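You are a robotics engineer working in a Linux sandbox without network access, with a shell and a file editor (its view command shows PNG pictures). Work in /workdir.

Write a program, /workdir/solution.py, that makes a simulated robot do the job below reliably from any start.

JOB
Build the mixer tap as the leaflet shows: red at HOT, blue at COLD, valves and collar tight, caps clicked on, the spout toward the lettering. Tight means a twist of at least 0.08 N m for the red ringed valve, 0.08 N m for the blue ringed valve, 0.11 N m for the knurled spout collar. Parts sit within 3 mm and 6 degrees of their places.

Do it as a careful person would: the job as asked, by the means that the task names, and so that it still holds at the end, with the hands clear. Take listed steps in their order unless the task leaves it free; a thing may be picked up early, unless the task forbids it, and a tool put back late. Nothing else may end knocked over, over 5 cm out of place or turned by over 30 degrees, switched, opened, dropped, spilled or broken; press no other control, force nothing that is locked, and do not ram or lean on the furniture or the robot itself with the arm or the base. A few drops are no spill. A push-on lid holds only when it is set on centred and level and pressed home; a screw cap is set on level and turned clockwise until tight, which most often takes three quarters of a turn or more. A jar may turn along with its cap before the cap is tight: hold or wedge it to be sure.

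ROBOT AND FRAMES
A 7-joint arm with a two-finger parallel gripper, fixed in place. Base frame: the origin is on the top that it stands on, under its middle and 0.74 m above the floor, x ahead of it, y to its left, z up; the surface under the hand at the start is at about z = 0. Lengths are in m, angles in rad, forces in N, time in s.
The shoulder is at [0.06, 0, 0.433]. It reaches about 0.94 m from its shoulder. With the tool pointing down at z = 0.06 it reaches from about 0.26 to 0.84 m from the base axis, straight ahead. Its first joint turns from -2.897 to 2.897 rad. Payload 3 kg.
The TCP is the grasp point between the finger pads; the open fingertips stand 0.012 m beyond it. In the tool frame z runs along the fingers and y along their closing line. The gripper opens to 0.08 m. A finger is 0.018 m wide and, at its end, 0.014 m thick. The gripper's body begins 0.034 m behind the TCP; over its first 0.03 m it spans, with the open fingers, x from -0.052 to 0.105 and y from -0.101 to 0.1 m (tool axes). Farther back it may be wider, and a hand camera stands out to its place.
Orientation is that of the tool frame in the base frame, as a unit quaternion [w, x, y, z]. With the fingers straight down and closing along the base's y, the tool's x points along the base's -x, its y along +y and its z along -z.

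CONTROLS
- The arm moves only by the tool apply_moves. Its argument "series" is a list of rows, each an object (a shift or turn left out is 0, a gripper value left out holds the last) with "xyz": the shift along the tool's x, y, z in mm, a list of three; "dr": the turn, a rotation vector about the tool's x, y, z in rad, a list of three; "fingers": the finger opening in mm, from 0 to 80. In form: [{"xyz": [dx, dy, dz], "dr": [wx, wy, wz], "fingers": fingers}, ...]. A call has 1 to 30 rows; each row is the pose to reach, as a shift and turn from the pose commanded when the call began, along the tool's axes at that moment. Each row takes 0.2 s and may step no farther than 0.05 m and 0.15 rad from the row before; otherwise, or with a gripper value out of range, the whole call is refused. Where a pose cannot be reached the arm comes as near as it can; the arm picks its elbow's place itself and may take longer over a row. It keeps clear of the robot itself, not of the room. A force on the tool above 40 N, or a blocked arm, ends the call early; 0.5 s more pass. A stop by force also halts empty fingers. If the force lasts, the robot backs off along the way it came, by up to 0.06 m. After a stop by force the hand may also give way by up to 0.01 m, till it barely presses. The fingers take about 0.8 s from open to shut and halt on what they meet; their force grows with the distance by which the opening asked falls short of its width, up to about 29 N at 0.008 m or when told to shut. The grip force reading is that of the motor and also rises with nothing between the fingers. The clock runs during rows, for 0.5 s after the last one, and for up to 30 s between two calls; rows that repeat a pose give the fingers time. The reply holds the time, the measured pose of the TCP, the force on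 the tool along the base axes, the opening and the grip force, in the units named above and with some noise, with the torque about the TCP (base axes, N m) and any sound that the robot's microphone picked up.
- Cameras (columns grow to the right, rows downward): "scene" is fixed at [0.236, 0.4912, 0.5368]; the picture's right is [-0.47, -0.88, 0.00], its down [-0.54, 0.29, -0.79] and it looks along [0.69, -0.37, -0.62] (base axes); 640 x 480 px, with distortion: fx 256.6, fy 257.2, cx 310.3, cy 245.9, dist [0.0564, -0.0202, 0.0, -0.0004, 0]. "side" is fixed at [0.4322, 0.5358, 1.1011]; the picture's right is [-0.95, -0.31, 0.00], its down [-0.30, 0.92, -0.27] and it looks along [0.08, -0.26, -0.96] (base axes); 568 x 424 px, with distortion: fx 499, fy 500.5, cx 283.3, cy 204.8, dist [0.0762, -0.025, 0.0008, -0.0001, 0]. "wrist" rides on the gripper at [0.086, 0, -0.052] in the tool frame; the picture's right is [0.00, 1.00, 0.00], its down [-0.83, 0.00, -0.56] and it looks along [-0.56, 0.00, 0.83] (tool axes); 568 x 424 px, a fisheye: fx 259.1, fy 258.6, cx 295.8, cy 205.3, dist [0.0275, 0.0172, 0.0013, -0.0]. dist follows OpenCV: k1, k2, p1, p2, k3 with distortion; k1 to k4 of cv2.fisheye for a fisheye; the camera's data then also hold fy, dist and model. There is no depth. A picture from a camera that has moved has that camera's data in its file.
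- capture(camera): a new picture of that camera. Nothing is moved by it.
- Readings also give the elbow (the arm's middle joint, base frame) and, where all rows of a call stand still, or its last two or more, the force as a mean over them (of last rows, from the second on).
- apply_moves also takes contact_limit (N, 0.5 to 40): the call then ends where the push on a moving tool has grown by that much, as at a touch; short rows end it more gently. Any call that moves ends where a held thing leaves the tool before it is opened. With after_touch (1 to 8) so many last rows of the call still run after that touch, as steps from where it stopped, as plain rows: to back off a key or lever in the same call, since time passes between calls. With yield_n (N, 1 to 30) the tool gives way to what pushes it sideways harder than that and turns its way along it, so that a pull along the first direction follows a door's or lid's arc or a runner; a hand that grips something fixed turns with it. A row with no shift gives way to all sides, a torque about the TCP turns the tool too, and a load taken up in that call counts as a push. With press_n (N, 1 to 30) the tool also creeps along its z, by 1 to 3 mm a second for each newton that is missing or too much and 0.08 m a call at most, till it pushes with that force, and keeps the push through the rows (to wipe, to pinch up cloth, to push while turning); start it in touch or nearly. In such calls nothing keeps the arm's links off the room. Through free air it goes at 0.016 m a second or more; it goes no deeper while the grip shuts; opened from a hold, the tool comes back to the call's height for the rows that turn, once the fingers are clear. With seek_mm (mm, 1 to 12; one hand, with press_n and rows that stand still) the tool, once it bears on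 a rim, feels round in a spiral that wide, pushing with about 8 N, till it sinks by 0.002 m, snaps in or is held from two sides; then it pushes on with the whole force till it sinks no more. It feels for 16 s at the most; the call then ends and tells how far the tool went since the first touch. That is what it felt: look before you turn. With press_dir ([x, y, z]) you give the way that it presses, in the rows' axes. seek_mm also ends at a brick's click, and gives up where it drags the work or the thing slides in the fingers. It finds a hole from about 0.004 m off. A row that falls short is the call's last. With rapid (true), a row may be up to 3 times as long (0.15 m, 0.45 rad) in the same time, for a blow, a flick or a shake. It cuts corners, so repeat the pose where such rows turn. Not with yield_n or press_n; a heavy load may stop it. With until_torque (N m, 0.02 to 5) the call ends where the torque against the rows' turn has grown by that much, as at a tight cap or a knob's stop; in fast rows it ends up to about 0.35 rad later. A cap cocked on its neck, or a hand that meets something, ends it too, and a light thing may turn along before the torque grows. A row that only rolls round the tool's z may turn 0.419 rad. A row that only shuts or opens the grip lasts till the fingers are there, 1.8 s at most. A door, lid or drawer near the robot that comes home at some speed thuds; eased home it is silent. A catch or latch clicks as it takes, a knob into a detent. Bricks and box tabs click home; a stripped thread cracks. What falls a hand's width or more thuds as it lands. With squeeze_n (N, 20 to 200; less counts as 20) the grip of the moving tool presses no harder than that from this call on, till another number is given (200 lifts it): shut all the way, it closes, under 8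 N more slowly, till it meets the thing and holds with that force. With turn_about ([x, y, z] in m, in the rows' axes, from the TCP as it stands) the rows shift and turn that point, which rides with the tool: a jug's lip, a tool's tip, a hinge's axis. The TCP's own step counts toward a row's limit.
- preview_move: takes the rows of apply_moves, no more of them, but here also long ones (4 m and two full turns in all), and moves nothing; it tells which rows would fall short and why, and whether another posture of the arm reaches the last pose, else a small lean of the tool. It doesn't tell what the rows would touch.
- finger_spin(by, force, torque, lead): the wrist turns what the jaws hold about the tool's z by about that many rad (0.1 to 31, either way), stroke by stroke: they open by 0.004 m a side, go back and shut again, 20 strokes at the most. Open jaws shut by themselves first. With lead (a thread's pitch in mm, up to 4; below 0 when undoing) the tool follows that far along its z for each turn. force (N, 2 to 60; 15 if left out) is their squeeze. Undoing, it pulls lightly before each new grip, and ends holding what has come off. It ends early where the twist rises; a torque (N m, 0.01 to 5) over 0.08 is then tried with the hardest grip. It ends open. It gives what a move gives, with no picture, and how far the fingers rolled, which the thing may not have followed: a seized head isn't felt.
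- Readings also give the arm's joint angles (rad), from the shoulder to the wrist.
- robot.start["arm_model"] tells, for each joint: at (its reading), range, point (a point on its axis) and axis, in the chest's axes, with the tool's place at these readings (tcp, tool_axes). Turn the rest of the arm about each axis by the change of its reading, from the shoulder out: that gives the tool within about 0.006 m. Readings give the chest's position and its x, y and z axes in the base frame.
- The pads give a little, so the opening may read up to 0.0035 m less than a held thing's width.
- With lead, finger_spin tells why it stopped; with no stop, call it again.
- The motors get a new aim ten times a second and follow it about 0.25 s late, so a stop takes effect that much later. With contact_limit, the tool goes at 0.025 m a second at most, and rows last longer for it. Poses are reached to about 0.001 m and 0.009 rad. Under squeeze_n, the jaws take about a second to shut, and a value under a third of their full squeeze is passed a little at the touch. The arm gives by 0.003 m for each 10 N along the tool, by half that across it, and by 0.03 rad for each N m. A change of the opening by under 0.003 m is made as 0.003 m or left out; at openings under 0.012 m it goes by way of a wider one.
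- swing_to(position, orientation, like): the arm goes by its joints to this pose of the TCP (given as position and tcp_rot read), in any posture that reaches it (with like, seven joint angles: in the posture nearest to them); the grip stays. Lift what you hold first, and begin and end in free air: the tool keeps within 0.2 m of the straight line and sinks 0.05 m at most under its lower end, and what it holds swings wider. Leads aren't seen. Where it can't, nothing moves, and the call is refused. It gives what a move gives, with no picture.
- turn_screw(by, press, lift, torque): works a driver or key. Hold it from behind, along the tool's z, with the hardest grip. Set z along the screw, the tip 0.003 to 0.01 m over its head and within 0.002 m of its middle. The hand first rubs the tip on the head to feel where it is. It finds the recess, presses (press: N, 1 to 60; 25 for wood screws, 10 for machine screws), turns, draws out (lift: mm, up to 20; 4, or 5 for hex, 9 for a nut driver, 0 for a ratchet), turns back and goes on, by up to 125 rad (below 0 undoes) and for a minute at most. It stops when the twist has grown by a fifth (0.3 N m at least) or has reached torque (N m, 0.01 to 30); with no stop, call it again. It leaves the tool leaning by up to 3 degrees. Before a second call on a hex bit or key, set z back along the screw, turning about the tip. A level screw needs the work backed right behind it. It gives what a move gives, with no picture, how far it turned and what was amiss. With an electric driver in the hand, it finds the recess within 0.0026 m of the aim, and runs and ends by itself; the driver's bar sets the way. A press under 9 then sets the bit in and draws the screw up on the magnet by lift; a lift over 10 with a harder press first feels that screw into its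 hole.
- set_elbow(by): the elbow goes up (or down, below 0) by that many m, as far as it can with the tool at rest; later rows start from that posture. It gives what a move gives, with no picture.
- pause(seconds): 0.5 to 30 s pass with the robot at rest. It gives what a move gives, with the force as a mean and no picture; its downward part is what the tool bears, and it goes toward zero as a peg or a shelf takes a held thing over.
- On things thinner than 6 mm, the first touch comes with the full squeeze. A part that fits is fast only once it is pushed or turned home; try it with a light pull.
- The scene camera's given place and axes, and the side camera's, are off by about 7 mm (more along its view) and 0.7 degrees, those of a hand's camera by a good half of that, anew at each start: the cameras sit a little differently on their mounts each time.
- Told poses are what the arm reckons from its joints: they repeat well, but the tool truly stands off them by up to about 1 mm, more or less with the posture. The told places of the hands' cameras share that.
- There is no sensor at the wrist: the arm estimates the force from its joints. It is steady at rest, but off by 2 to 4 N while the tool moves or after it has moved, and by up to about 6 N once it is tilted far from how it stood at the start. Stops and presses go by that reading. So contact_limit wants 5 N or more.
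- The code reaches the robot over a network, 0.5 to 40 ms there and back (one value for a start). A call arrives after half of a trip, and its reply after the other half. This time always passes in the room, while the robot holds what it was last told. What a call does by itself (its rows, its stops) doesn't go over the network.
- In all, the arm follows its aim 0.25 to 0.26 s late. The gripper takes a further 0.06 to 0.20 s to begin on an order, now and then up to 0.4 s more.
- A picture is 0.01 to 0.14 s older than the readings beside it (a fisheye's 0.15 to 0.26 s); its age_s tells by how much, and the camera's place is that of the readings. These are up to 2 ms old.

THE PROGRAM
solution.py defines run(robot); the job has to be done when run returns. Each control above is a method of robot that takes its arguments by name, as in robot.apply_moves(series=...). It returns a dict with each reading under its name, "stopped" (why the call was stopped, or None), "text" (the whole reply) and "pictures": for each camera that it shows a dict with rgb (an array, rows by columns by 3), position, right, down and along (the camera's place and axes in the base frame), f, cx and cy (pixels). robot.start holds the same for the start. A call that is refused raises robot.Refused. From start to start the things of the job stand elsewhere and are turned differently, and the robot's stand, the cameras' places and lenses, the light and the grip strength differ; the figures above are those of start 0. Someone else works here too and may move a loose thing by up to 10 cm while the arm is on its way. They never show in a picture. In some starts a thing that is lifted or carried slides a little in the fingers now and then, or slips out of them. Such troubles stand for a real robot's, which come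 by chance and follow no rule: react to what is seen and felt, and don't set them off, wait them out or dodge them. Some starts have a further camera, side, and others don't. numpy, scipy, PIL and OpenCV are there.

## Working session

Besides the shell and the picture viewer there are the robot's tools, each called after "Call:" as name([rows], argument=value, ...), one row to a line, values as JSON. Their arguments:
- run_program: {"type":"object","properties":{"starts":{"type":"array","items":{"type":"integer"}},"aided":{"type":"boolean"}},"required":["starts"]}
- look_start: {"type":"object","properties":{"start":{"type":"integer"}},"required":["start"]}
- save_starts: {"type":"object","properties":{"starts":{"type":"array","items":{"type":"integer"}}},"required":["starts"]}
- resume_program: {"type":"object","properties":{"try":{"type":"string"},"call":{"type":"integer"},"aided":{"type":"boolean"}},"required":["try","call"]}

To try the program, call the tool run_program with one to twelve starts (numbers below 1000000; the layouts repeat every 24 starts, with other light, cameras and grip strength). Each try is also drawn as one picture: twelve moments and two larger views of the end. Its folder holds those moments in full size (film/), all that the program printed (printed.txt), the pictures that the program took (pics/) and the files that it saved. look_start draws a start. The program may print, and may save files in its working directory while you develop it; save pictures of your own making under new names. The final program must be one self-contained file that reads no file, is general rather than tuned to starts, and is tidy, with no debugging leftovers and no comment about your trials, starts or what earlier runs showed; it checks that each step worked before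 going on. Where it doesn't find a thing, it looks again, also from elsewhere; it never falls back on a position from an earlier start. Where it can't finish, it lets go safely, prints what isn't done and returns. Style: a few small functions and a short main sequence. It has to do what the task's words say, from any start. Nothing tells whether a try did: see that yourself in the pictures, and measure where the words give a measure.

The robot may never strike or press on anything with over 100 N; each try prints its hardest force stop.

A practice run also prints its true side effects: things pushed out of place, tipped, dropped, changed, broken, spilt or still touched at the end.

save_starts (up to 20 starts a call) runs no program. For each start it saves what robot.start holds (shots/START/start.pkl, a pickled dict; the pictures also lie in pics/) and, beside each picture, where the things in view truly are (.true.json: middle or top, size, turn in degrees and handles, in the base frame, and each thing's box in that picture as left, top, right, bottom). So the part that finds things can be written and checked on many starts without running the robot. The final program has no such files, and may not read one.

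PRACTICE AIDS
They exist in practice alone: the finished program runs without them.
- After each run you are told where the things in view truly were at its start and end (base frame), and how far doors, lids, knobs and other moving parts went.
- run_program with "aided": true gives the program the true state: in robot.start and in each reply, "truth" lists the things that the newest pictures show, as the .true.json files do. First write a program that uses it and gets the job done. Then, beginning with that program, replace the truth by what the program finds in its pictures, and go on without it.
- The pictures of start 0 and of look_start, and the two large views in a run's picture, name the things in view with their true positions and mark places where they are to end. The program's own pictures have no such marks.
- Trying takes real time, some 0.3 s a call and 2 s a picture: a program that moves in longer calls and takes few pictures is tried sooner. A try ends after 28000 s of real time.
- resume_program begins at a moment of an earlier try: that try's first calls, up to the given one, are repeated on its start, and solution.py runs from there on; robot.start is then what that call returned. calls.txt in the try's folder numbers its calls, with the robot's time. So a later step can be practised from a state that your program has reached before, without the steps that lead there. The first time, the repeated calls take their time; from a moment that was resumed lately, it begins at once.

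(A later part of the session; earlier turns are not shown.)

```bash
cd /workdir/src; cat f_job.py
```

```text
# ---------------------------------------------------------------- the job

@dataclass(eq=False)
class Step:
    """A part and where it goes; the heights are those of its foot."""
    kind: Kind
    x: float
    clear: float                  # it passes over all that is there
    entry: float                  # it meets its seat
    rest: float                   # it has slid on as far as it goes by itself
    home: float                   # it is screwed or pressed home
    torque: float = 0.0           # N m
    y: float = 0.0
    turn: float = 0.0

    def __str__(self):
        return self.kind.name + {HOT: " at HOT", COLD: " at COLD"}.get(self.x, "")


STAGES = [[Step(RED_VALVE, HOT, 74, 74, 60, 54, 0.16), Step(BLUE_VALVE, COLD, 74, 74, 60, 54, 0.16)],
          [Step(SHROUD, x, 123, 102, 74, 74) for x in (HOT, COLD)],
          [Step(HANDLE, x, 123, 123, 98, 98) for x in (HOT, COLD)],
          [Step(RED_CAP, HOT, 123, 123, 118, 116), Step(BLUE_CAP, COLD, 123, 123, 118, 116)],
          [Step(BUSH, 0, 79, 79, 51, 50)],
          [Step(COLLAR, 0, 90, 90, 74, 68, 0.22)],
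          [Step(SPOUT, 0, 95, 95, 65, 65, turn=-np.pi / 2)]]
SPOUT_TO_RACK = Step(SPOUT, SPOUT_HOLE[0], RACK_TOP, RACK_TOP, SPOUT_HOLE[2], SPOUT_HOLE[2], y=SPOUT_HOLE[1])
PITCH = 2.0                       # of the threads
BACK_OFF = lift(-34)              # takes the fingers off the spout


class Fitter:
    """Picks the parts up and fits them."""

    def __init__(self, robot):
        self.arm, self.world = Arm(robot), World()
        self.eyes = Eyes(self.arm, self.world)
        self.seated = {}

    def seat(self, step, height):
        return self.world.tap @ pose((step.x, step.y, height), step.turn * UP)

    def placing(self, step, grasp, *without):
        """The best reach that sets a part on its seat with a given grasp. The spout may go in askew, to be swivelled."""
        solid, is_spout = self.world.solid(*without), step.kind is SPOUT
        for turn in sorted(np.arange(-3, 3.1, 0.5), key=abs) if is_spout else (0,):
            part = Thing(step.kind, self.seat(step, step.rest) @ spin(turn))
            reach = best_reach(self.arm, solid, part, [grasp], step.clear + 22 - step.rest, True)
            if reach.grasp and (not is_spout or self.arm.costs(solid, (reach.tool @ BACK_OFF)[None], reach.opening)[0] < np.inf):
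                return replace(reach, cost=reach.cost + 6 * abs(turn))
        return Reach()

    def picking(self, step, thing, *without):
        """The best reach for a part with a grasp that it can be fitted with."""
        return best_reach(self.arm, self.world.solid(thing, *without), thing, thing.kind.grasps, straight=thing.kind is SPOUT,
                          then=lambda grasp: self.placing(step, Grasp(grasp.tool, grasp.width), thing, *without).cost)

    def holding(self, thing, *without):
        """The best reach for a part that is only to be moved, or to be turned toward its handiest rest."""
        solid = self.world.solid(thing, *without)
        if thing.upright or not thing.rank:
            return best_reach(self.arm, solid, thing, thing.kind.grasps if thing.upright else thing.kind.holds)
        return best_reach(self.arm, solid, thing, thing.kind.holds,
                          then=lambda grasp: landing(thing.kind, grasp)[0] / 2.5 - 8 * (thing.rank - 1))

    def effort(self, step, thing, *without):
        """What the first grip on a part will cost."""
        return (self.picking(step, thing, *without) if thing.upright else self.holding(thing, *without)).cost

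    def approach(self, thing, reach):
        """Go to a reach's hover and look; the shift by which the thing lies off its planned place."""
        planned = replace(thing)
        self.arm.travel(self.world.solid(), reach.hover, reach.opening)
        if not self.eyes.refit(thing) or shifted(thing.kind, planned.pose, thing.pose) > (14 if thing.kind is SPOUT else 4):
            raise Trouble(f"the {thing.kind.name} is not where it was")
        return pose(thing.middle - planned.middle) if thing.kind.symmetry > 1 else thing.pose @ inv(planned.pose)

    def grip(self, thing, reach):
        """Shut the fingers on a thing; the hover that they came from."""
        arm = self.arm
        shift = self.approach(thing, reach)
        tool, hover = shift @ reach.tool, shift @ reach.hover
        arm.settle(hover, within=0.7)
        if not arm.line(tool, contact_limit=9)["stopped"] or arm.is_at(tool, 2.5):
            arm.settle(tool, within=0.7)
        touched = arm.pressing or not arm.is_at(tool, 2.5)
        if not touched:
            arm.fingers(0)
        print("DBG grip", thing.kind.name, round(arm.width, 1), reach.grasp.width, "cost", round(reach.cost, 1), "tilt", round(np.degrees(np.arccos(min(1, -arm.tool[2, 2])))), np.round(arm.joints, 1))
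        if touched or not -6 < arm.width - reach.grasp.width < 2.5:
            arm.fingers(reach.opening)
            arm.line(hover)
            raise Trouble(f"the fingers did not get round the {thing.kind.name}")
        arm.grasp = inv(thing.pose) @ arm.tool
        if abs(arm.grasp[2, 1]) < 0.5:
            centre = apply(inv(arm.grasp), np.array([[*reach.grasp.tool[:2, 3] * (thing.kind is SPOUT), arm.grasp[2, 3]]]))[0]
            arm.grasp = arm.grasp @ pose((0, centre[1], 0))
        arm.held, arm.held_width = thing, arm.width
        self.world.things.remove(thing)
        return hover

    def take(self, thing, reach):
        """Grip a thing and lift it."""
        hover = self.grip(thing, reach)
        self.arm.line(lift(5) @ self.arm.tool)
        self.arm.line(lift(5) @ hover)
        if thing.kind is not SPOUT:
            self.eyes.in_hand(self.eyes.look())

    def let_go(self, opening, away):
        arm, thing = self.arm, self.arm.held
        thing.pose, arm.held = arm.load, None
        self.world.things.append(thing)
        arm.fingers(opening)
        arm.line(away)
        return thing

    def set_aside(self, then=lambda thing: 0.0):
        """Lay the held thing on a free spot; what it will cost to grip it there is told by then(thing)."""
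        arm, kind, solid = self.arm, self.arm.held.kind, self.world.solid()
        if kind is SPOUT:
            return self.stand_spout(SPOUT_TO_RACK)
        grasp = Grasp(arm.grasp, arm.width + 1.5)
        _, rest, release = landing(kind, grasp)
        spots = apply(self.world.tap, grid(np.arange(-280, 281, 40), np.arange(-200, 81, 40), [0]))
        room = distance(solid, spots + 10 * UP, 110)
        order = np.argsort(abs(norm(spots - arm.points[0] * [1, 1, 0], axis=1) - 480) / 5 - room)
        options = []
        for spot, yaw in itertools.product(spots[order[:4 * (rest is not None)]], np.arange(8) * np.pi / 4):
            reach = best_reach(arm, solid, Thing(kind, pose(spot, yaw * UP) @ release), [grasp], 45, True, turns=1)
            if reach.grasp:
                laid = Thing(kind, pose(spot, yaw * UP) @ rest)
                options.append((reach.cost + min(then(laid), 50), reach, laid))
                if len(options) >= 6 and min(option[0] for option in options) < 6:
                    break
        if not options:
            raise Trouble(f"there is no room to put the {kind.name} down")
        _, reach, laid = min(options, key=lambda option: option[0])
        arm.travel(solid, reach.hover)
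        self.eyes.in_hand(self.eyes.look())
        hand = apply(arm.tool, np.vstack([finger_points(arm.width), PALM_POINTS])) - 2 * UP
        arm.lower(np.vstack([apply(arm.load, kind.points), hand])[:, 2].min())
        print("DBG laid", kind.name, np.round(laid.middle), round(np.degrees(np.arccos(arm.load[2, 2]))), round(apply(arm.load, kind.points)[:, 2].min(), 1))
        self.let_go(reach.opening, reach.hover).pose = laid.pose

    def slide(self, thing, reach, move):
        """Drag a thing along the table under the shut fingertips."""
        arm = self.arm
        shift = self.approach(thing, reach)
        tool = shift @ reach.tool
        arm.settle(lift(6) @ tool, within=0.7)
        arm.line(lift(-9) @ tool, stride=2, contact_limit=5)
        if abs(arm.tool[2, 3] - tool[2, 3]) < 4:
            arm.line(lift(-2.5) @ arm.tool)
            arm.line(shift @ move @ inv(shift) @ arm.tool, stride=1.5, contact_limit=16)
            thing.pose = move @ thing.pose
        print("DBG slid", np.round(arm.tool[:3, 3] - tool[:3, 3], 1), np.round((move @ tool - tool)[:3, 3], 1))
        arm.line(lift(40) @ arm.tool)

    def find(self, step):
        """A loose part for a step, just seen from close by."""
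        world, eyes = self.world, self.eyes
        for attempt in range(4):
            for _ in range(4):
                loose = world.loose(step.kind)
                if not loose:
                    break
                thing = max(loose, key=lambda thing: (thing.score > SURE, step.x * (inv(world.tap) @ thing.pose)[0, 3]))
                slant = 0.0 if thing.kind in VALVES else 0.35
                first = eyes.look_at(thing.middle, 150, subject=thing, slant=slant)
                eyes.update(first)
                if thing in world.things and (thing.score < SURE + 0.1 or thing.kind in world.upset):
                    eyes.update(first + eyes.look_at(thing.middle, 150, subject=thing, slant=slant, avoid=[view.eye for view in first]))
                print("DBG found", thing.kind.name, round(thing.score, 2), np.round(thing.middle), thing.rank)
                if thing in world.loose(step.kind):
                    return thing
            eyes.search(step.kind, attempt)
        raise Trouble(f"the {step.kind.name} is nowhere to be seen")

    def fetch(self, step, patience):
        """Get the step's part into the hand, with a grasp that lets it be fitted, by moves no costlier than the patience."""
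        for _ in range(6):
            thing = self.find(step)
            pick = self.picking(step, thing)
            hold = Reach() if thing.upright else self.holding(thing)
            print("DBG plan", round(pick.cost, 1), round(hold.cost, 1))
            if pick.cost < min(hold.cost + 6, 9):
                return self.take(thing, pick)
            if hold.cost > 6 and self.make_room(step, thing, min(pick.cost, hold.cost, patience)):
                continue
            if pick.cost < min(hold.cost + 6, patience):
                return self.take(thing, pick)
            if hold.cost > patience:
                break
            self.take(thing, hold)
            self.set_aside(lambda laid: (self.holding(laid) if laid.rank else self.picking(step, laid)).cost)
        raise Trouble(f"there is no room to grip the {step.kind.name}")

    def make_room(self, step, thing, cost):
        """Move a neighbour away or slide the thing out, if that makes it easier to grip than it is."""
        world = self.world
        others = [other for other in world.things if other is not thing and not other.fitted and other.kind is not SPOUT]
        for other in sorted(others, key=lambda other: norm(other.middle - thing.middle))[:2]:
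            if self.effort(step, thing, other) < min(cost - 3, 6):
                self.eyes.update(self.eyes.look_at(other.middle, 150, subject=other))
                hold = self.holding(other)
                if other in world.things and hold.cost < min(cost - 3, 7):
                    self.take(other, hold)
                    self.set_aside()
                    return True
        if thing.kind in VALVES and abs(thing.pose[2, 2]) > 0.1:
            return False
        reach, move = best_slide(self.arm, world.solid(thing), thing, lambda slid: self.effort(step, slid, thing))
        print("DBG slide plan", round(reach.cost, 1))
        if reach.cost + 1 < cost:
            self.slide(thing, reach, move)
        return reach.cost + 1 < cost

    def push(self, force, **options):
        down = self.arm.tool[:3, :3].T @ -UP
        return self.arm.do("apply_moves", series=[{}] * 8, press_n=force, press_dir=down.tolist(), **options)

    def insert(self, step):
        """Set the held part on its seat; the reach that it went in by."""
        arm, eyes, slender = self.arm, self.eyes, step.kind is SPOUT
        for attempt in range(12 if slender else 5):
            reach, arm.heard = self.placing(step, Grasp(arm.grasp, arm.width + 1.5)), ""
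            if not reach.grasp:
                raise Trouble(f"the {step.kind.name} cannot be fitted the way it is held")
            if slender:
                eyes.spout_in_hand(reach.hover)
            arm.travel(self.world.solid(), reach.hover @ inv(reach.grasp.tool) @ arm.grasp)
            picture = eyes.look()
            if not slender:
                eyes.in_hand(picture)
            if shifted(step.kind, inv(reach.grasp.tool), inv(arm.grasp)) > (15 if slender else 4):
                continue
            seat = eyes.aim(picture) @ inv(self.world.tap) @ reach.tool @ inv(reach.grasp.tool)
            if slender:
                seat = pose(2.6 * max(attempt - 1, 0) ** 0.5 * spin(2.4 * attempt)[:3, 0]) @ seat
            for height in sorted({step.clear, step.entry}, reverse=True):
                arm.settle(lift(height + 4 - step.rest) @ seat @ arm.grasp, inv(arm.grasp)[:3, 3])
            arm.lower(arm.load[2, 3] - seat[2, 3] + (4 if slender else 1.5), stride=3)
            print("DBG foot", np.round(inv(seat)[:3] @ arm.load[:, 3], 1), "tilt", round(np.degrees(np.arccos(min(1, -arm.tool[2, 2])))), np.round(arm.joints, 1))
            if arm.load[2, 3] > seat[2, 3] + 2.5 and attempt and not slender:
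                reply = self.push(9, seek_mm=3)
                print("DBG seek", np.round(inv(seat)[:3] @ arm.load[:, 3], 1), reply["stopped"])
            if not slender:
                eyes.in_hand(eyes.look())
            if -4.5 < arm.load[2, 3] - seat[2, 3] < (14 if slender else 2.5):
                return reach
            arm.line(lift(step.clear + 22 - arm.load[2, 3]) @ arm.tool)
        raise Trouble(f"the {step.kind.name} does not go on")

    def click(self, step):
        """Press the held cap on, unless it was heard to snap as it was set on."""
        for force in (14, 22, 30):
            if "snap" not in self.arm.heard:
                self.push(force)
        print("DBG heard", self.arm.heard, round(self.arm.load[2, 3], 1))
        if "snap" not in self.arm.heard:
            raise Trouble(f"the {step.kind.name} does not click on")

    def tighten(self, step, thing):
        """Screw a part that stands on its thread down tight."""
        arm, solid = self.arm, self.world.solid(thing)
        grip, width = (29, 42) if step.kind is COLLAR else (36.5, 24)
        tools = lift(grip) @ self.seat(step, step.rest) @ spins(24) @ leaning(0)
        costs = sum(np.minimum(arm.costs(solid, lift(step.home - step.rest) @ tools @ spin(stroke), width + 14), 30)
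                    for stroke in (-1.4, -0.7, 0, 0.7, 1.4))
        tool = tools[np.argmin(costs + 4 * abs(arm.postures(tools)[0][:, 6] - arm.mid_roll))]
        arm.travel(self.world.solid(), lift(40) @ tool, opening=width + 14)
        tool = self.eyes.aim(self.eyes.look()) @ inv(self.world.tap) @ tool
        arm.line(tool, contact_limit=9)
        sunk, tight = 0.0, False
        for _ in range(6):
            arm.settle(lift(-sunk) @ tool)
            if not arm.is_at(lift(-sunk) @ tool, 3):
                break
            reply = arm.do("finger_spin", by=11, force=15, torque=step.torque, lead=PITCH)
            print("DBG spin", round(costs.min(), 1), reply.get("fingers rolled"), reply.get("strokes"), reply["stopped"], np.round(arm.tool[2, 3] - grip, 1), np.round(arm.joints, 1))
            tight = "torque asked" in (reply["stopped"] or "")
            if arm.width < width + 3:
                arm.fingers(width + 14)
            if tight:
                break
            sunk = min(sunk + PITCH * reply.get("fingers rolled", 0) / (2 * np.pi), step.rest - step.home)
            arm.ease_wrist()
            arm.line(lift(-sunk) @ tool)
            arm.raise_elbow()
        arm.line(lift(46) @ arm.tool)
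        if not tight:
            raise Trouble(f"the {step.kind.name} does not get tight")

    def stand_spout(self, step):
        """Set the held spout in its hole and draw the hand back."""
        reach = self.insert(step)
        self.let_go(reach.opening, self.arm.tool @ BACK_OFF).pose = reach.tool @ inv(reach.grasp.tool) @ SPOUT_SAG

    def swivel(self, spout, seat, angle):
        """Turn the seated spout by an angle."""
        arm, solid = self.arm, self.world.solid(spout)
        arc = seat @ spin(np.linspace(0, angle, 12)) @ inv(seat)
        reach = best_reach(arm, solid, spout, SPOUT.holds, straight=True,
                           then=lambda grasp: arm.costs(solid, arc @ spout.pose @ grasp.tool, 36).max())
        if not reach.grasp:
            raise Trouble("there is no room to swivel the spout")
        self.grip(spout, reach)
        arm.follow(arc @ arm.tool)
        self.let_go(reach.opening, lift(40) @ arm.tool)

    def fit_spout(self, step):
        """Set the spout in the tap, and swivel it till it is seen to point at the lettering."""
        seat = self.seat(step, step.home)
        for _ in range(10):
            spout = self.eyes.find_spout()
            place = inv(seat) @ spout.pose
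            angle = -np.arctan2(*place[1::-1, 0])
            print("DBG swivel", round(np.degrees(angle), 1), np.round(place[:3, 3], 1), np.round(np.degrees(turn_of(place)), 1))
            if not spout.upright or norm(place[:2, 3]) > 12 or place[2, 3] > 3:
                reach = self.picking(step, spout)
                if not reach.grasp:
                    raise Trouble("the spout lies where it cannot be gripped")
                self.take(spout, reach)
                self.stand_spout(step)
            elif abs(angle) > 0.03:
                self.swivel(spout, seat, np.clip(angle, -0.8, 0.8))
            else:
                return
        raise Trouble("the spout does not point at the lettering")

    def put_on(self, step):
        """Set the held part on its seat and let go of it."""
        reach = self.insert(step)
        if step.kind in CAPS:
            self.click(step)
        thing = self.let_go(reach.opening, lift(20 * (step.kind in VALVES)) @ reach.hover)
        thing.pose, thing.fitted = reach.tool @ inv(reach.grasp.tool), True
        return thing

    def fit(self, step, patience):
        """Do a step, or what is left of it."""
        print("DBG ==", step, self.arm.wait()["clock"])
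        if step.kind is SPOUT:
            return self.fit_spout(step)
        if step not in self.seated:
            self.fetch(step, patience)
            self.seated[step] = self.put_on(step)
        thing = self.seated[step]
        if step.torque:
            self.tighten(step, thing)
        thing.pose = lift(step.home - thing.pose[2, 3]) @ thing.pose
        proud = self.eyes.height_of(thing)
        if proud > 2.2:
            thing.pose, thing.fitted = lift(min(proud, 15)) @ thing.pose, False
            del self.seated[step]
            raise Trouble(f"the {step} is not home")

    def recover(self):
        """Get the hand empty and clear."""
        if self.arm.held:
            self.set_aside()
        self.arm.fingers(min(self.arm.width + 14, 80))
        self.arm.line(lift(30) @ self.arm.tool)

    def build(self, todo):
        """Do the steps of one stage, the one whose part is easiest to get at first."""
        todo.sort(key=lambda step: min((self.holding(thing).cost for thing in self.world.loose(step.kind)), default=np.inf))
        failures = 0
        while todo:
            try:
                if failures:
                    self.recover()
                self.fit(todo[0], patience=12 if failures < 2 else 40)
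                todo.pop(0)
                failures = 0
            except SETBACKS as trouble:
                print("DBG fault", __import__("traceback").format_exc()) if not isinstance(trouble, Trouble) else 0
                failures += 1
                if failures == 8:
                    raise
                print("Trying again:", trouble)
                self.world.upset.add(todo[0].kind)
                if failures % 3 == 0 and todo[0].kind is not SPOUT:
                    self.world.forget(todo[0].kind)
                todo.reverse()


def run(robot):
    fitter, stages = Fitter(robot), [list(stage) for stage in STAGES]
    try:
        fitter.eyes.find_all()
        for stage in stages:
            fitter.build(stage)
        print("The tap is built.")
    except SETBACKS as trouble:
        print(f"Stopped: {trouble}. Not done:", ", ".join(str(step) for stage in stages for step in stage))
        with contextlib.suppress(*SETBACKS):
            fitter.recover()
```

```bash
cd /workdir/src; cat e_eyes.py; cat x_rec.py
```

```text
class Eyes:
    """Keeps what is known of the room up to date, through the hand's camera."""

    AROUND = [(-270, 120), (-270, -130), (0, -190), (270, -130), (270, 120), (0, 190)]

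    def __init__(self, arm, world):
        self.arm, self.world = arm, world
        self.mount, self.green = np.eye(4), table_hue(arm.robot.start["pictures"]["wrist"]["rgb"])

    def look(self):
        self.arm.wait()
        data = self.arm.robot.capture(camera="wrist")["pictures"]["wrist"]
        if self.green is None:
            self.green = table_hue(data["rgb"])
        return Picture(data, self.mount, 0 if self.green is None else self.green, self.arm.width)

    def look_at(self, point, range_, **wishes):
        """A list with a picture of a point, or an empty one if the camera can't be brought there."""
        try:
            view_from(self.arm, self.world, point, range_, **wishes)
        except Trouble:
            return []
        return [self.look()]

    def on_tap(self, x, y, z=0.0):
        return apply(self.world.tap, np.array([[x, y, z]]))[0]

    def find_tap(self):
        """Find the tap, and with it the camera's true seat on the hand; the pictures taken of it."""
        arm, world = self.arm, self.world
        above = pose(arm.tool[:3, 3] * [0.9, 0.9, 0] + 380 * UP)
        for heading in np.pi * np.array([1, 0.5, 0, 1.5, 1.25, 0.75, 0.25]):
            world.tap = spot_tap(self.look())
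            if world.tap is not None:
                break
            arm.travel(world.solid(), above @ spin(heading) @ leaning(-20), opening=80)
        else:
            raise Trouble("the tap is nowhere to be seen")
        world.things = [Thing(SPOUT, world.tap @ pose(SPOUT_HOLE))]
        world.leaflet = world.tap @ pose((-110, 190, 0))
        inward, pictures = np.arctan2(*world.tap[1::-1, 3]) + np.pi, []
        for x, heading in ((0, -1.6), (-50, -0.2), (50, 1.5), (0, 3.0)):
            pictures += self.look_at(self.on_tap(x, 20, 40), 190, heading=inward + heading)
        world.tap, self.mount = calibrate(pictures, world.tap)
        world.things = [Thing(SPOUT, world.tap @ pose(SPOUT_HOLE))]
        for picture in pictures:
            picture.pose = picture.told @ self.mount
        return pictures

    def find_all(self):
        pictures = self.find_tap() + self.tour()
        leaflet = spot_leaflet(pictures, self.world.tap)
        if leaflet is not None:
            self.world.leaflet = leaflet
        self.update(pictures)

    def tour(self, spread=1.0, heading=None):
        """Pictures of the table all round the tap."""
        return sum((self.look_at(self.on_tap(x * spread, min(y * spread, 190)), 270, heading=heading) for x, y in self.AROUND), [])

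    def update(self, pictures):
        """Correct the loose things that some pictures show, forget those that are gone and add new ones."""
        world = self.world
        for thing in [thing for thing in world.things if not thing.fitted and thing.kind is not SPOUT]:
            solid, tops = world.solid(thing), thing.points[thing.points[:, 2] > thing.middle[2]]
            views = [picture for picture in pictures if picture.shows(tops, solid).mean() > 0.6
                     and norm(picture.eye - thing.middle) < min(1.4 * picture.eye[2], 400)]
            if views:
                close = min(norm(picture.eye - thing.middle) for picture in views) < 230
                seen = recognise(views, thing, world.upset, solid) if close else polish(views, thing, solid)
                print("DBG now", thing.kind.name, thing.rank, "is", seen.kind.name, seen.rank, round(seen.score, 2)) if (seen.kind, seen.rank) != (thing.kind, thing.rank) else 0
                thing.kind, thing.pose, thing.score = seen.kind, seen.pose, seen.score
                if seen.score < LIKELY:
                    print("DBG gone", thing.kind.name, np.round(thing.middle), round(seen.score, 2))
                    world.things.remove(thing)
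        for thing in sort_out(pictures, world):
            if thing.score > SURE or sum(other.kind is thing.kind for other in world.things) < (2 if thing.kind in PAIRS else 1):
                print("DBG new", thing.kind.name, np.round(thing.middle), round(thing.score, 2))
                world.things.append(thing)

    def search(self, kind, attempt):
        """Look all over for a part of a kind, farther out and from other sides with each attempt."""
        world = self.world
        world.upset.add(kind)
        heading = 2.0 * attempt if attempt else None
        self.update(self.look_at(self.arm.tool[:3, 3] * [1, 1, 0], 270) + self.tour(1 + 0.2 * attempt, heading))
        if not world.loose(kind):
            world.things += search_tops(sum((self.look_at(self.on_tap(x, y, 40), 200, heading=heading)
                                             for x, y in grid((-100, 100), (-45, 90))), []), world, kind)

    def refit(self, thing):
        """Correct a thing's pose from where the hand stands; whether it is there, for all that can be seen."""
        picture, solid = self.look(), self.world.solid(thing)
        seen = polish([picture], thing, solid)
        print("DBG refit", thing.kind.name, round(seen.score, 2), np.round(seen.middle - thing.middle, 1))
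        if seen.score > LIKELY:
            thing.pose, thing.score = seen.pose, seen.score
        return seen.score > LIKELY or picture.shows(thing.points, solid).mean() < 0.5

    def spout_guesses(self):
        """Where the spout may be: where it was, or else where it seems to have fallen."""
        yield from self.world.loose(SPOUT)
        for attempt in range(3):
            heading = 2.0 * attempt if attempt else None
            near = sum((self.look_at(self.on_tap(x, 50, 170), 250, heading=heading) for x in (190, -20)), [])
            yield from spot_spout(near, self.world)
            yield from spot_spout(self.tour(1 + 0.2 * attempt, heading), self.world)

    def find_spout(self):
        """The spout, just seen from above and from aside."""
        world = self.world
        for spout in self.spout_guesses():
            world.forget(SPOUT)
            solid, middle = world.solid(), apply(spout.pose, np.array([[50, 0, 120]]))[0]
            world.things.append(spout)
            above = self.look_at(middle, 220, subject=spout)
            avoid = [middle + 180 * UP + side * spout.pose[:3, 0] for side in (-124, 0, 124)]
            for _ in range(2):
                aside = self.look_at(middle, 220, subject=spout, slant=0.6, avoid=avoid)
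                seen = polish(above + aside, spout, solid)
                print("DBG spout", round(seen.score, 2), [round(match([p], SPOUT, seen.pose, solid)[0], 2) for p in above + aside], np.round(seen.middle), np.round(seen.middle - spout.middle, 1))
                if min(seen.score, match(aside, SPOUT, seen.pose, solid)[0] + 0.03) > SURE:
                    spout.pose = seen.pose
                    return spout
                avoid += [view.eye for view in aside]
            world.forget(SPOUT)
        raise Trouble("the spout is nowhere to be seen")

    def spout_in_hand(self, hover):
        """Correct the spout's grasp somewhere near a hover where the bare table is behind its flange."""
        arm, solid = self.arm, self.world.solid()
        shifts = level_shifts(200, 40)
        tools = pose(shifts) @ hover
        eyes, flanges = (tools @ CAMERA)[:, :3, 3], (tools @ inv(arm.grasp) @ lift(30))[:, :3, 3]
        sights = flanges + np.linspace(0, 1, 8)[:, None, None] * (flanges - eyes) * flanges[:, 2:] / (eyes - flanges)[:, 2:]
        costs = arm.costs(solid, tools, arm.width) + tightness(gap(solid, apply(tools @ inv(arm.grasp), SPOUT.points)), 20)
        costs += norm(shifts, axis=1) / 100 + (45 - distance(solid, sights, 45).min(0)) / 3
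        for _ in range(3):
            index = costs.argmin()
            arm.travel(solid, tools[index])
            if self.in_hand(self.look()):
                break
            costs += 10 * (norm(shifts - shifts[index], axis=1) < 60)

    def in_hand(self, picture):
        """Correct the grasp for how the held part sits in the fingers; whether the picture told that."""
        arm, kind = self.arm, self.arm.held.kind
        if kind is SPOUT and abs(arm.grasp[1, 1]) > 0.7:
            grasp, score = spot_flange(picture, arm.tool, arm.grasp)
        else:
            grasp, score = spot_held(picture, kind, arm.tool, arm.grasp, self.world.solid())
        print("DBG hand", round(score, 2), np.round((inv(grasp) - inv(arm.grasp))[:3, 3], 1), np.round(np.degrees(turn_of(inv(grasp) @ arm.grasp)), 1))
        clear = score > (LIKELY if shifted(kind, inv(grasp), inv(arm.grasp)) < 3 else SURE)
        if clear:
            arm.grasp = grasp
        return clear

    def aim(self, picture):
        """The tap's pose as a picture has it, which makes up for the arm's own errors in that posture."""
        world, arm = self.world, self.arm
        held = moved(arm.load, arm.held.kind.solid) if arm.held else []
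        parts = [(thing.kind, inv(world.tap) @ thing.pose) for thing in world.things if thing.fitted]

        def lines(view, tap):
            solid = moved(tap @ inv(world.tap), world.solid()) + held
            marks = np.vstack([FIXTURE_LINES] + [apply(place, kind.lines(apply(inv(tap @ place), view.eye[None])[0]))
                                                 for kind, place in parts])
            return marks[view.shows(apply(tap, marks[:, 0]), solid)]

        pivot = pose(arm.tool[:3, 3] * [1, 1, 0] + 70 * UP)
        tap = refine([picture], lines, world.tap, pivot, [1.5, 1.5, 1, 0.002, 0.002, 0.003], (4, 2, 1.5))
        print("DBG aim", np.round((tap @ inv(world.tap) @ pivot - pivot)[:3, 3], 1))
        return pose((tap @ inv(world.tap) @ pivot - pivot)[:3, 3]) @ world.tap

    def height_of(self, thing):
        """How far a part stands above the pose that it should have on the tap (infinite if it isn't there)."""
        pictures, solid, heights, scores = [self.look()], self.world.solid(thing), np.arange(-3, 16, 0.5), []
        for picture in pictures:
            place = self.aim(picture) @ inv(self.world.tap) @ thing.pose
            scores.append(match([picture], thing.kind, place, solid, np.outer(heights, UP), painted=thing.kind in VALVES + CAPS))
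            score = np.mean(scores, axis=0)
            height = heights[score.argmax()] if score.max() > LIKELY else np.inf
            print("DBG height", heights[score.argmax()], round(score.max(), 2))
            if height > 1.7 and len(pictures) < 3:
                pictures += self.look_at(thing.middle, 120, subject=thing, avoid=[seen.eye for seen in pictures], slant=0.6)
        return height


_run = run
def run(robot):
    import pickle, time, traceback, sys, io
    log=[]; calls=[]; t0=time.process_time(); n=[0]
    class Rec:
        def __init__(s): s.start=robot.start; s.Refused=robot.Refused; s.last=robot.start
        def __getattr__(s,name):
            f=getattr(robot,name)
            def g(**k):
                o=f(**k); n[0]+=1
                if name=='capture':
                    fr=sys._getframe(1); tag=[]; E=fr.f_locals.get('self')
                    while fr and len(tag)<5: tag.append(fr.f_code.co_name); fr=fr.f_back
                    st=None
                    if hasattr(E,'world'):
                        a,w=E.arm,E.world; st=dict(tool=a.tool,width=a.width,held=a.held and a.held.kind.name,grasp=a.grasp,tap=w.tap,leaflet=w.leaflet,mount=E.mount,green=E.green,things=[(t.kind.name,t.pose,t.fitted,t.score) for t in w.things],joints=a.joints)
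                    log.append(dict(last={a:s.last[a] for a in('position','tcp_rot','width','clock')},truth=o.get('truth'),cam=k['camera'],tag=tag,state=st,call=n[0]))
                    sys.stdout.write(f'[{len(log)-1}]')
                elif 'position' in o:
                    s.last=o; calls.append((n[0],name,{a:b for a,b in k.items() if a!='series'},len(k.get('series',[])),np.round(1000*np.array(o['position']),1),o['contact_force'],o['width'],o['stopped'],o.get('heard'),o['joint angles'],sys._getframe(1).f_code.co_name+'<'+sys._getframe(2).f_code.co_name+'<'+sys._getframe(3).f_code.co_name+'<'+sys._getframe(4).f_code.co_name))
                    if o.get('heard') and o['heard']!='snap' or (o['stopped'] and name=='apply_moves' and 'as much as was asked' not in o['stopped']): print('DBG event',name,'call',n[0],o['clock'],o.get('heard'),(o['stopped'] or '')[:90],np.round(1000*np.array(o['position'])))
                return o
            return g
    out=sys.stdout; sys.stdout=buf=io.StringIO()
    try: _run(Rec())
    except Exception: traceback.print_exc(file=buf)
    try:
        o=robot.capture(camera='scene'); print('DBG end',[(t['name'].split()[-1],t['tilt'],t['yaw'],round(1000*t['foot_top_z'][0])) for t in o.get('truth') or []])
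    except Exception: pass
    pickle.dump({a:b for a,b in robot.start.items() if a not in('pictures','truth')},open('start.pkl','wb')) if 'arm_model' in robot.start else None
    sys.stdout=out; open('log.txt','w').write(buf.getvalue()); pickle.dump(log,open('log.pkl','wb')); pickle.dump(calls,open('calls.pkl','wb'))
    L=[l.split(']')[-1] if l.startswith('[') else l for l in buf.getvalue().splitlines() if 'DBG' not in l]
    print('\n'.join(L[-4:])[-400:], '| cpu',round(time.process_time()-t0))
```

```bash
cd /workdir/src; cat e_see.py; cat ../tmp/st.py ../tmp/ed.py ../tmp/res.py
```

```text
# ---------------------------------------------------------------- finding things

SURE, LIKELY = 0.42, 0.25         # scores of a match


def level_shifts(reach, step):
    shifts = grid(*[np.arange(-reach, reach + 0.01, step)] * 2, [0])
    return shifts[norm(shifts, axis=1) <= reach + 0.01]


def table_hue(rgb):
    """The hue of the green table in a picture, or None if too little of it shows."""
    hue = hues(rgb)
    red, blue = hue[..., 0], hue[..., 1]
    green = (red < -0.1) & (blue < -0.02) & (red + blue < -0.22) & (abs(red - blue) < 0.25)
    return np.median(hue[green], axis=0) if green.mean() > 0.05 else None


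def tap_lines(picture, tap, solid=()):
    return FIXTURE_LINES[picture.shows(apply(tap, FIXTURE_LINES[:, 0]), moved(tap, FIXTURE) + list(solid))]


def shift_tap(picture, tap, reach):
    """The tap's pose near a guess as one picture has it, and how well it fits there."""
    marks = tap_lines(picture, tap)
    if len(marks) < 80:
        return tap, 0.0
    shifts = np.vstack([level_shifts(reach, 2) + height * UP for height in np.arange(-12, 13, 4)])
    tap = pose(shifts[picture.edge_match(apply(tap, marks), shifts, 2).argmax()]) @ tap
    tap = refine([picture], tap_lines, tap, tap, [6, 6, 6, 0.01, 0.01, 0.04], (5, 3, 2))
    marks = tap_lines(picture, tap)
    return tap, picture.edge_match(apply(tap, marks), np.zeros((1, 3)))[0] / max(len(marks), 80)


def spot_tap(picture):
    """The tap's pose from the red and the blue dot on its plate, or None."""
    best = None, 0.4
    dots = [picture.hit(picture.blobs(picture.paint[..., paint] > 0.5, 60, 900), PLATE_TOP) for paint in (RED, BLUE)]
    for red, blue in itertools.product(*dots):
        if abs(norm(blue - red) - norm(DOTS[1] - DOTS[0])) < 15:
            guess = pose((red + blue) / 2, np.arctan2(*(blue - red)[1::-1]) * UP) @ pose(-DOTS.mean(0))
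            best = max(best, shift_tap(picture, guess, 6), key=lambda option: option[1])
    return None if best[0] is None else pose(best[0][:3, 3] * [1, 1, 0], np.arctan2(*best[0][1::-1, 0]) * UP)


def calibrate(pictures, tap):
    """The tap's pose and the camera's true seat on the hand, from pictures taken from several sides."""
    def solved(change):
        return tap @ pose((*change[:2], 0), change[2] * UP), pose(change[3:6], change[6:])

    values, spreads = np.zeros(9), np.array([20, 20, 0.05, 6, 6, 8, 0.01, 0.01, 0.01])
    fits = [(picture, *shift_tap(picture, tap, 22)) for picture in pictures]
    views = [(picture, edge_misses(picture, tap_lines(picture, own), own, 1.5)) for picture, own, score in fits if score > 0.4]
    if len(views) < 3:
        raise Trouble("the tap does not show clearly")
    for scale in (20, 5, 1.5, 0.5):
        values = adjust(lambda change: np.concatenate([view(solved(change)[0], picture.told @ solved(change)[1])
                                                       for picture, view in views]), spreads, values, scale)
    return solved(values * spreads)


def spot_leaflet(pictures, tap):
    """The leaflet's pose: pale along its foot, with the green table before and beside it."""
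    xs, depths = np.linspace(-200, 200, 21), np.linspace(5, 50, 5)
    pale = apply(LEAFLET_LEAN, np.vstack([grid(xs, [0], [6]), grid([-204, 204], [0], depths)]))
    green = np.vstack([grid(xs, [-6], [0]), grid([-218, 218], depths - 5, [0])])
    shifts = grid(np.arange(-420, 221, 6), np.arange(165, 310, 5), [0]) @ tap[:3, :3].T
    tables = [picture.paint[..., GREEN] * picture.bare(moved(tap, FIXTURE)) for picture in pictures]
    best = 0, None
    for yaw in np.arange(-0.4, 0.41, 0.04):
        place = tap @ spin(yaw)
        shares = []
        for points in (pale, green):
            points = apply(place, points) + shifts[:, None]
            shares.append(np.max([sample(table, p.project(points)) for table, p in zip(tables, pictures)], axis=0))
        scores = (1 - shares[0]).mean(1) * shares[1].mean(1)
        best = max(best, (scores.max(), pose(shifts[scores.argmax()]) @ place), key=lambda option: option[0])
    if best[0] < 0.4:
        return None
    edges = apply(LEAFLET_LEAN, np.vstack([stroke((-210, 0, 0), (210, 0, 0), 6)]
                                          + [stroke((x, 0, 0), (x, 0, 120), 6) for x in (-210, 210)]))
    return refine(pictures, lambda picture, at: edges[picture.shows(apply(at, edges[:, 0]), moved(tap, FIXTURE))],
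                  best[1], best[1], [8, 8, 0, 0, 0, 0.03], (6, 4, 2))


def rests(kind, upset):
    """The poses in which a part may rest on a level top, each with a point on its axis that it may be noticed by."""
    if kind in VALVES:
        lying = [pointing((0, 0, max(10.5, 8 * np.cos(up))), (np.cos(up), 0, np.sin(up)), UP) for up in (0, 0.6)]
        return [(pose(), 36)] + [(turn @ rest, height) for rest, height in zip(lying + lying[:1], (36, 36, 3)) for turn in spins(24)]
    return [(turn @ kind.resting(tilt), kind.height / 2 if tilt else kind.height - 4)
            for tilt in kind.tilts if kind in upset or not tilt for turn in spins(24)[:24 if tilt == 90 else 6 if kind is HANDLE else 1]]


def identify(pictures, picture, spot, level, kinds, upset, solid, reach=8):
    """The parts that may explain what one of some pictures shows at a spot, if they rest at some level."""
    options, pixel = [], picture.project(spot)
    for kind in kinds:
        for rest, height in rests(kind, upset):
            point = apply(rest, height * UP[None])[0]
            place = pose(picture.hit(pixel, point[2] + level) - point) @ rest
            if picture.shows(apply(place, height * UP[None]), solid)[0] and distance(solid, apply(place, kind.points)).min() > 1 - reach:
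                options.append(hunt([picture], kind, [place], solid, level_shifts(reach, 2)))
    options = sorted(options, key=lambda thing: -thing.score)[:6 if set(kinds) & upset else 3]
    return [polish(pictures, thing, solid) for thing in options if thing.score > 0.15]


def recognise(pictures, thing, upset, solid):
    """What some close pictures show in the place of a thing: the thing itself, or one that it was mistaken for."""
    options = [polish(pictures, thing, solid)]
    if thing.kind not in VALVES:
        kinds = next(kinds for kinds in PAINTED.values() if thing.kind in kinds)
        others = identify(pictures, pictures[-1], options[0].middle, thing.points[:, 2].min(),
                          [kind for kind in kinds if kind not in VALVES], upset, solid)
        options += [other for other in others if other.score > SURE and other.merit > options[0].merit + 0.015]
    return max(options, key=lambda option: option.merit)


def polish(pictures, thing, solid):
    """The thing's pose fitted to the edges in some pictures, with its score there."""
    kind = thing.kind
    pictures = [picture for picture in pictures if picture.shows(thing.points[::5]).mean() > 0.4]
    if not pictures:
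        return Thing(kind, thing.pose)
    if kind is SPOUT and thing.upright:
        pivot = place = hunt(pictures, kind, thing.pose @ spin(np.arange(-0.3, 0.31, 0.02)), solid, level_shifts(2, 1)).pose
        spreads = [1, 1, 1, 0.015, 0.03, 0.03]
    else:
        place = hunt(pictures, kind, [thing.pose], solid, level_shifts(4, 1.5)).pose
        leaning = kind in VALVES and thing.lies and abs(place[2, 2]) > 0.1
        pivot = pointing(Thing(kind, place).middle, UP, place[:3, 2 if thing.lies else 0])
        spreads = [3, 3, 3 * leaning, 0, 0.2 * leaning, 0.15 * (thing.lies or kind.symmetry < 24)]
    place = refine(pictures, lambda picture, at: visible_lines(picture, kind, at, solid), place, pivot, spreads)
    return Thing(kind, place, score=match(pictures, kind, place, solid)[0],
                 marks=max(len(visible_lines(picture, kind, place, solid)) for picture in pictures))


def sort_out(pictures, world):
    """The parts that some pictures show besides the known ones, the surest first."""
    solid = world.solid()
    options = [Thing(kind, world.tap @ pose(hole)) for kind in VALVES for hole in RACK_HOLES]
    for thing in options:
        thing.score = match(pictures, thing.kind, thing.pose, solid)[0]
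    for paint, kinds in PAINTED.items():
        patches, tried = [], []
        for picture in pictures:
            if paint == PLAIN:
                pixels = picture.blobs(blur((1 - picture.paint[..., GREEN]) * picture.bare(solid), 1.5) > 0.5, 200, 3000)
            else:
                pixels = picture.blobs(picture.paint[..., paint] > 0.5, 20, 900)
            patches += [(picture, spot) for spot in picture.hit(pixels, 12)]
        for picture, spot in sorted(patches, key=lambda patch: norm((patch[1] - patch[0].eye) * [2, 2, 1])):
            sure = sum((thing.solid for thing in options if thing.score > SURE), [])
            if sum(norm(spot - old) < 10 for old in tried) < 2 and not hidden(sure, spot[None] - 8 * UP, picture.eye)[0]:
                if norm(spot - picture.eye) < 1.7 * picture.eye[2]:
                    found = identify(pictures, picture, spot, 0, kinds, world.upset, solid)
                    options += found
                    tried += [spot] * bool(found)
    things = []
    for thing in sorted(options, key=lambda thing: -thing.merit):
        if thing.score > LIKELY and not any(overlap(thing, other) for other in things + world.things):
            things.append(thing)
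    return things


def search_tops(pictures, world, kind):
    """A list with the part of a kind that lies on the tap's plate, body or rack, if there is one."""
    solid, options = world.solid(), []
    tops = [grid(np.arange(-140, 141, 35), (-47, 47), [PLATE_TOP]), grid((-140, 140), [0], [PLATE_TOP]),
            grid((-45, 45), [0], [50]), grid(np.arange(-50, 171, 36), [135], [RACK_TOP])]
    for top in apply(world.tap, np.vstack(tops)):
        views = [picture for picture in pictures if picture.shows(top[None] + 10 * UP, solid)[0]]
        if views:
            picture = min(views, key=lambda view: norm(view.eye - top))
            options += identify(pictures, picture, top + 10 * UP, top[2], [kind], world.upset, solid, reach=24)
    options = [thing for thing in options if thing.score > SURE and distance(solid, thing.points).min() > -3]
    return sorted(options, key=lambda thing: -thing.merit)[:1]


def overlap(one, other):
    axis = np.outer(np.linspace(0.1, 0.9, 7) * one.kind.height, UP)
    return distance(other.solid, apply(one.pose, axis)).min() < 1


def fallen_spouts(pictures, world):
    """The likeliest readings of the spout lying flat, where it is not green along its middle but green beside it."""
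    xs, ys = np.arange(-800, 800, 4), np.arange(-700, 600, 4)
    spots = apply(world.tap, grid(xs, ys, [15]))
    weights = [picture.shows(spots, world.solid()) * (200 / norm(spots - picture.eye, axis=1)) ** 4 for picture in pictures]
    greens = [sample(picture.paint[..., GREEN], picture.project(spots.reshape(len(xs), -1, 3))).ravel() for picture in pictures]
    table = (np.multiply(weights, greens).sum(0) + 1e-4) / (np.sum(weights, axis=0) + 3e-4)
    table = table.reshape(len(xs), -1).astype(np.float32)
    marks = np.vstack([stroke(a, b, 20) for a, b in zip(SPOUT_PATH, SPOUT_PATH[1:])])
    across = np.cross(marks[:, 1] - marks[:, 0], (0, 1, 0))
    across *= 24 / norm(across, axis=1, keepdims=True)
    options = []
    for turn, side in itertools.product(spins(60), (-1, 1)):
        rest = turn @ pose(14 * UP, (0, np.radians(91), 0)) @ spin(side * np.pi / 2)
        left, middle, right = (np.mean([np.roll(table, -cell, (0, 1)) for cell in np.round(points[:, :2] / 4).astype(int)], axis=0)
                               for points in (apply(rest, marks[:, 0] + offset * across) for offset in (-1, 0, 1)))
        scores = left * right * (1 - middle) ** 2
        place = pose(spots[scores.argmax()] - 15 * UP - world.tap[:3, 3]) @ world.tap @ rest
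        if scores.max() > 0.1 and distance(world.solid(), apply(place, marks[:, 0])).min() > 0:
            options.append(Thing(SPOUT, place, score=scores.max()))
    return sorted(options, key=lambda spout: -spout.score)[:3]


def spot_spout(pictures, world):
    """The spout as some pictures may show it: standing in the rack or the tap, or lying on the table."""
    solid = world.solid()
    options = [polish(pictures, hunt(pictures, SPOUT, world.tap @ pose(hole) @ spins(48) @ SPOUT_SAG, solid, level_shifts(3, 3), 3), solid)
               for hole in (SPOUT_HOLE, SPOUT_SEAT)]
    options += sorted((polish(pictures, spout, solid) for spout in fallen_spouts(pictures, world)), key=lambda spout: spout.score)[-1:]
    print("DBG spouts", [round(spout.score, 2) for spout in options])
    return sorted((spout for spout in options if spout.score > SURE - 0.04), key=lambda spout: -spout.score)


def spot_flange(picture, tool, grasp):
    """The grasp by which the spout hangs, from the outline of its flange before a plain ground, and how clear that is."""
    rim, place = apply(spins(48), np.array([[1.0, 0, 0]]))[:, 0], tool @ inv(grasp)
    rim = rim[picture.shows(apply(place, 14 * rim + 31 * UP), moved(place, SPOUT.solid))]
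    if not len(rim):
        return grasp, 0.0
    turns = grid(np.arange(-0.04, 0.041, 0.002), np.arange(-0.15, 0.151, 0.002), [0])
    places = tool @ pose(turn=turns) @ inv(grasp)
    bands = np.log([sample(picture.tone + 15, picture.project(apply(places, radius * rim + 31 * UP))) for radius in (12.5, 14.5, 16.5, 18.5)])
    inside, _, outside, beyond = np.minimum(norm(bands - bands[1], axis=-1), 0.3).mean(-1)
    scores = inside - outside - beyond / 2 - 0.1 * norm(turns, axis=1)

    def flange(view, at):
        marks = visible_lines(view, SPOUT, at, [])
        return marks[marks[:, 0, 2] < 43]

    return inv(refine([picture], flange, places[scores.argmax()], tool, [0, 0, 0, 0.01, 0.01, 0], (1.5, 1.5))) @ tool, scores.max() / 0.3


def spot_held(picture, kind, tool, grasp, solid):
    """The grasp by which a part now sits in the fingers, near the one last known, and how well that matches."""
    shifts = grid(np.arange(-9, 9.1, 0.75), (-1, 0, 1), np.arange(-9, 12.1, 0.75))
    best, painted = (-1, None), kind in VALVES + CAPS
    for tilt in np.arange(-4, 5) * (0.02 if kind is SPOUT else 0.08):
        place = tool @ pose(turn=(0, tilt, 0)) @ inv(grasp)
        scores = match([picture], kind, place, solid, shifts @ tool[:3, :3].T, painted=painted)
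        scores -= 0.03 * np.log1p(norm(shifts, axis=1)) + 0.15 * np.sqrt(abs(tilt))
        best = max(best, (scores.max(), pose(tool[:3, :3] @ shifts[scores.argmax()]) @ place), key=lambda option: option[0])
    place = refine([picture], lambda view, at: visible_lines(view, kind, at, solid), best[1], tool, [1, 1, 1, 0.01, 0.015, 0.01])
    return inv(place) @ tool, match([picture], kind, place, solid, painted=painted)[0]
from vt import *
import vt, glob, re
vt.load_src('e_see','e_eyes','f_job'); from vt import *
KIND={k.name:k for k in NAMES.values()}
def pose_of(t):
    p=np.array(t['centre'])*1000; a=np.radians(t['yaw']); k=NAMES.get(t['name'])
    if k is SPOUT: return pose([*p[:2],t['foot_top_z'][0]*1000+1],(a-np.pi/2)*UP)@pose((-56,0,0))
    if t['tilt']>30:
        u=np.radians(t['tilt']); d=np.array([np.sin(a)*np.sin(u),-np.cos(a)*np.sin(u),np.cos(u)]); return pointing(p-k.height/2*d,d,UP)
    return pose([*p[:2],t['foot_top_z'][0]*1000],a*UP)
class Run:
    def __init__(s,name):
        s.dir=sorted(glob.glob(f'/workdir/runs/*{name}'))[-1]; s.start=int(s.dir.split('start')[-1])
        s.log=pickle.load(open(s.dir+'/log.pkl','rb'))
        f=[x for x in sorted(glob.glob(s.dir+'/pics/*wrist.png'),key=lambda x:int(x.split('/')[-1].split('_')[0])) if not x.split('/')[-1].startswith('000')]
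        s.files=f[-len(s.log):] if len(f)>=len(s.log) else f+[None]*(len(s.log)-len(f))
    def pic(s,k):
        st=s.log[k]['state']; return Picture(vis.load(s.files[k]),st['mount'],st['green'],st['width'])
    def fitter(s,k):
        st=s.log[k]['state']
        start=pickle.load(open(s.dir+'/start.pkl','rb')) if glob.glob(s.dir+'/start.pkl') else pickle.load(open(f'/workdir/shots/{s.start%24}/start.pkl','rb'))
        F=Fitter.__new__(Fitter); F.robot=types.SimpleNamespace(start=start); F.arm=a=Arm(F.robot); F.world=w=World()
        F.eyes=E=Eyes.__new__(Eyes); E.arm,E.world,E.mount,E.green=a,w,st['mount'],st['green']
        w.tap,w.leaflet=st['tap'],st['leaflet']; w.things=[Thing(KIND[n],p,f,sc) for n,p,f,sc in st['things']]
        a.tool,a.joints,a.width,a.grasp=st['tool'],st['joints'],st['width'],st['grasp']
        if st['held']: a.held=Thing(KIND[st['held']],a.load); a.held_width=a.width
        return F
    def truth(s,k): return {t['name']:t for t in s.log[k]['truth'] or []}
def desc(r):
    return 'inf' if not r.grasp else f"{r.cost:.1f}(w{r.grasp.width:.0f} o{r.opening:.0f} t{np.degrees(np.arccos(min(1,-r.tool[2,2]))):.0f})"
STEP={str(s):s for g in STAGES for s in g}
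def sub(f,a,b,n=1):
    f='/workdir/src/'+f; s=open(f).read(); assert s.count(a)>=1,(f,a); open(f,'w').write(s.replace(a,b) if n==0 else s.replace(a,b,n))
def between(f,a,b,new):
    f='/workdir/src/'+f; s=open(f).read(); i=s.index(a); j=s.index(b,i) if b else len(s); open(f,'w').write(s[:i]+new+s[j:])
"""res.py RUN K [code]: build a solution.py that goes on from capture K of RUN"""
import sys,pickle,base64,glob,os,numpy as np
run,k=sys.argv[1],int(sys.argv[2]); code=sys.argv[3] if len(sys.argv)>3 else ''
if os.path.exists(code): code=open(code).read()
d=sorted(glob.glob(f'/workdir/runs/*{run}'))[-1]; s=int(d.split('start')[-1])
log=pickle.load(open(d+'/log.pkl','rb')); st=log[k]['state']
start=pickle.load(open(d+'/start.pkl' if os.path.exists(d+'/start.pkl') else f'/workdir/shots/{s%24}/start.pkl','rb'))
keep={a:start[a] for a in('arm_model','chest position','chest axes')}
def plain(o):
    if isinstance(o,np.ndarray): return o.tolist()
    if isinstance(o,np.generic): return o.item()
    if isinstance(o,dict): return {a:plain(b) for a,b in o.items()}
    if isinstance(o,(list,tuple)): return [plain(b) for b in o]
    return o
src=''.join(open(f'/workdir/src/{n}.py').read() for n in 'a_geo b_model c_arm d_plan e_pic e_see e_eyes f_job'.split())
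src+=f'''
def run(robot):
    st,keep={plain(st)!r},{plain(keep)!r}
    robot.start={{**robot.start,**robot.pause(seconds=0.5),**keep,'pictures':robot.capture(camera='wrist')['pictures']}}
    KIND={{k.name:k for k in globals().values() if isinstance(k,Kind)}}
    F=Fitter(robot); a,w,E=F.arm,F.world,F.eyes; A=np.array
    E.mount,E.green,w.tap,w.leaflet=A(st['mount']),A(st['green']),A(st['tap']),A(st['leaflet'])
    w.things=[Thing(KIND[n],A(p),f,sc) for n,p,f,sc in st['things']]
    if st['held']: a.grasp=A(st['grasp']); a.held=Thing(KIND[st['held']],a.load); a.held_width=a.width
    STEP={{str(s):s for g in STAGES for s in g}}
    done=lambda s:any(t.fitted and t.kind is s.kind and abs((inv(w.tap)@t.pose)[0,3]-s.x)<20 for t in w.things)
    stages=[[s for s in g if not done(s)] for g in STAGES]
    def go(n=9):
        for g in [g for g in stages if g][:n]: F.build(g)
'''+''.join('    '+l+'\n' for l in (code or 'go()').splitlines())
open('/workdir/solution.py','w').write(src+open('/workdir/src/x_rec.py').read())
print(d.split('/')[-1],'call',log[k]['call']+log[0].get('base',0),log[k]['tag'])
```

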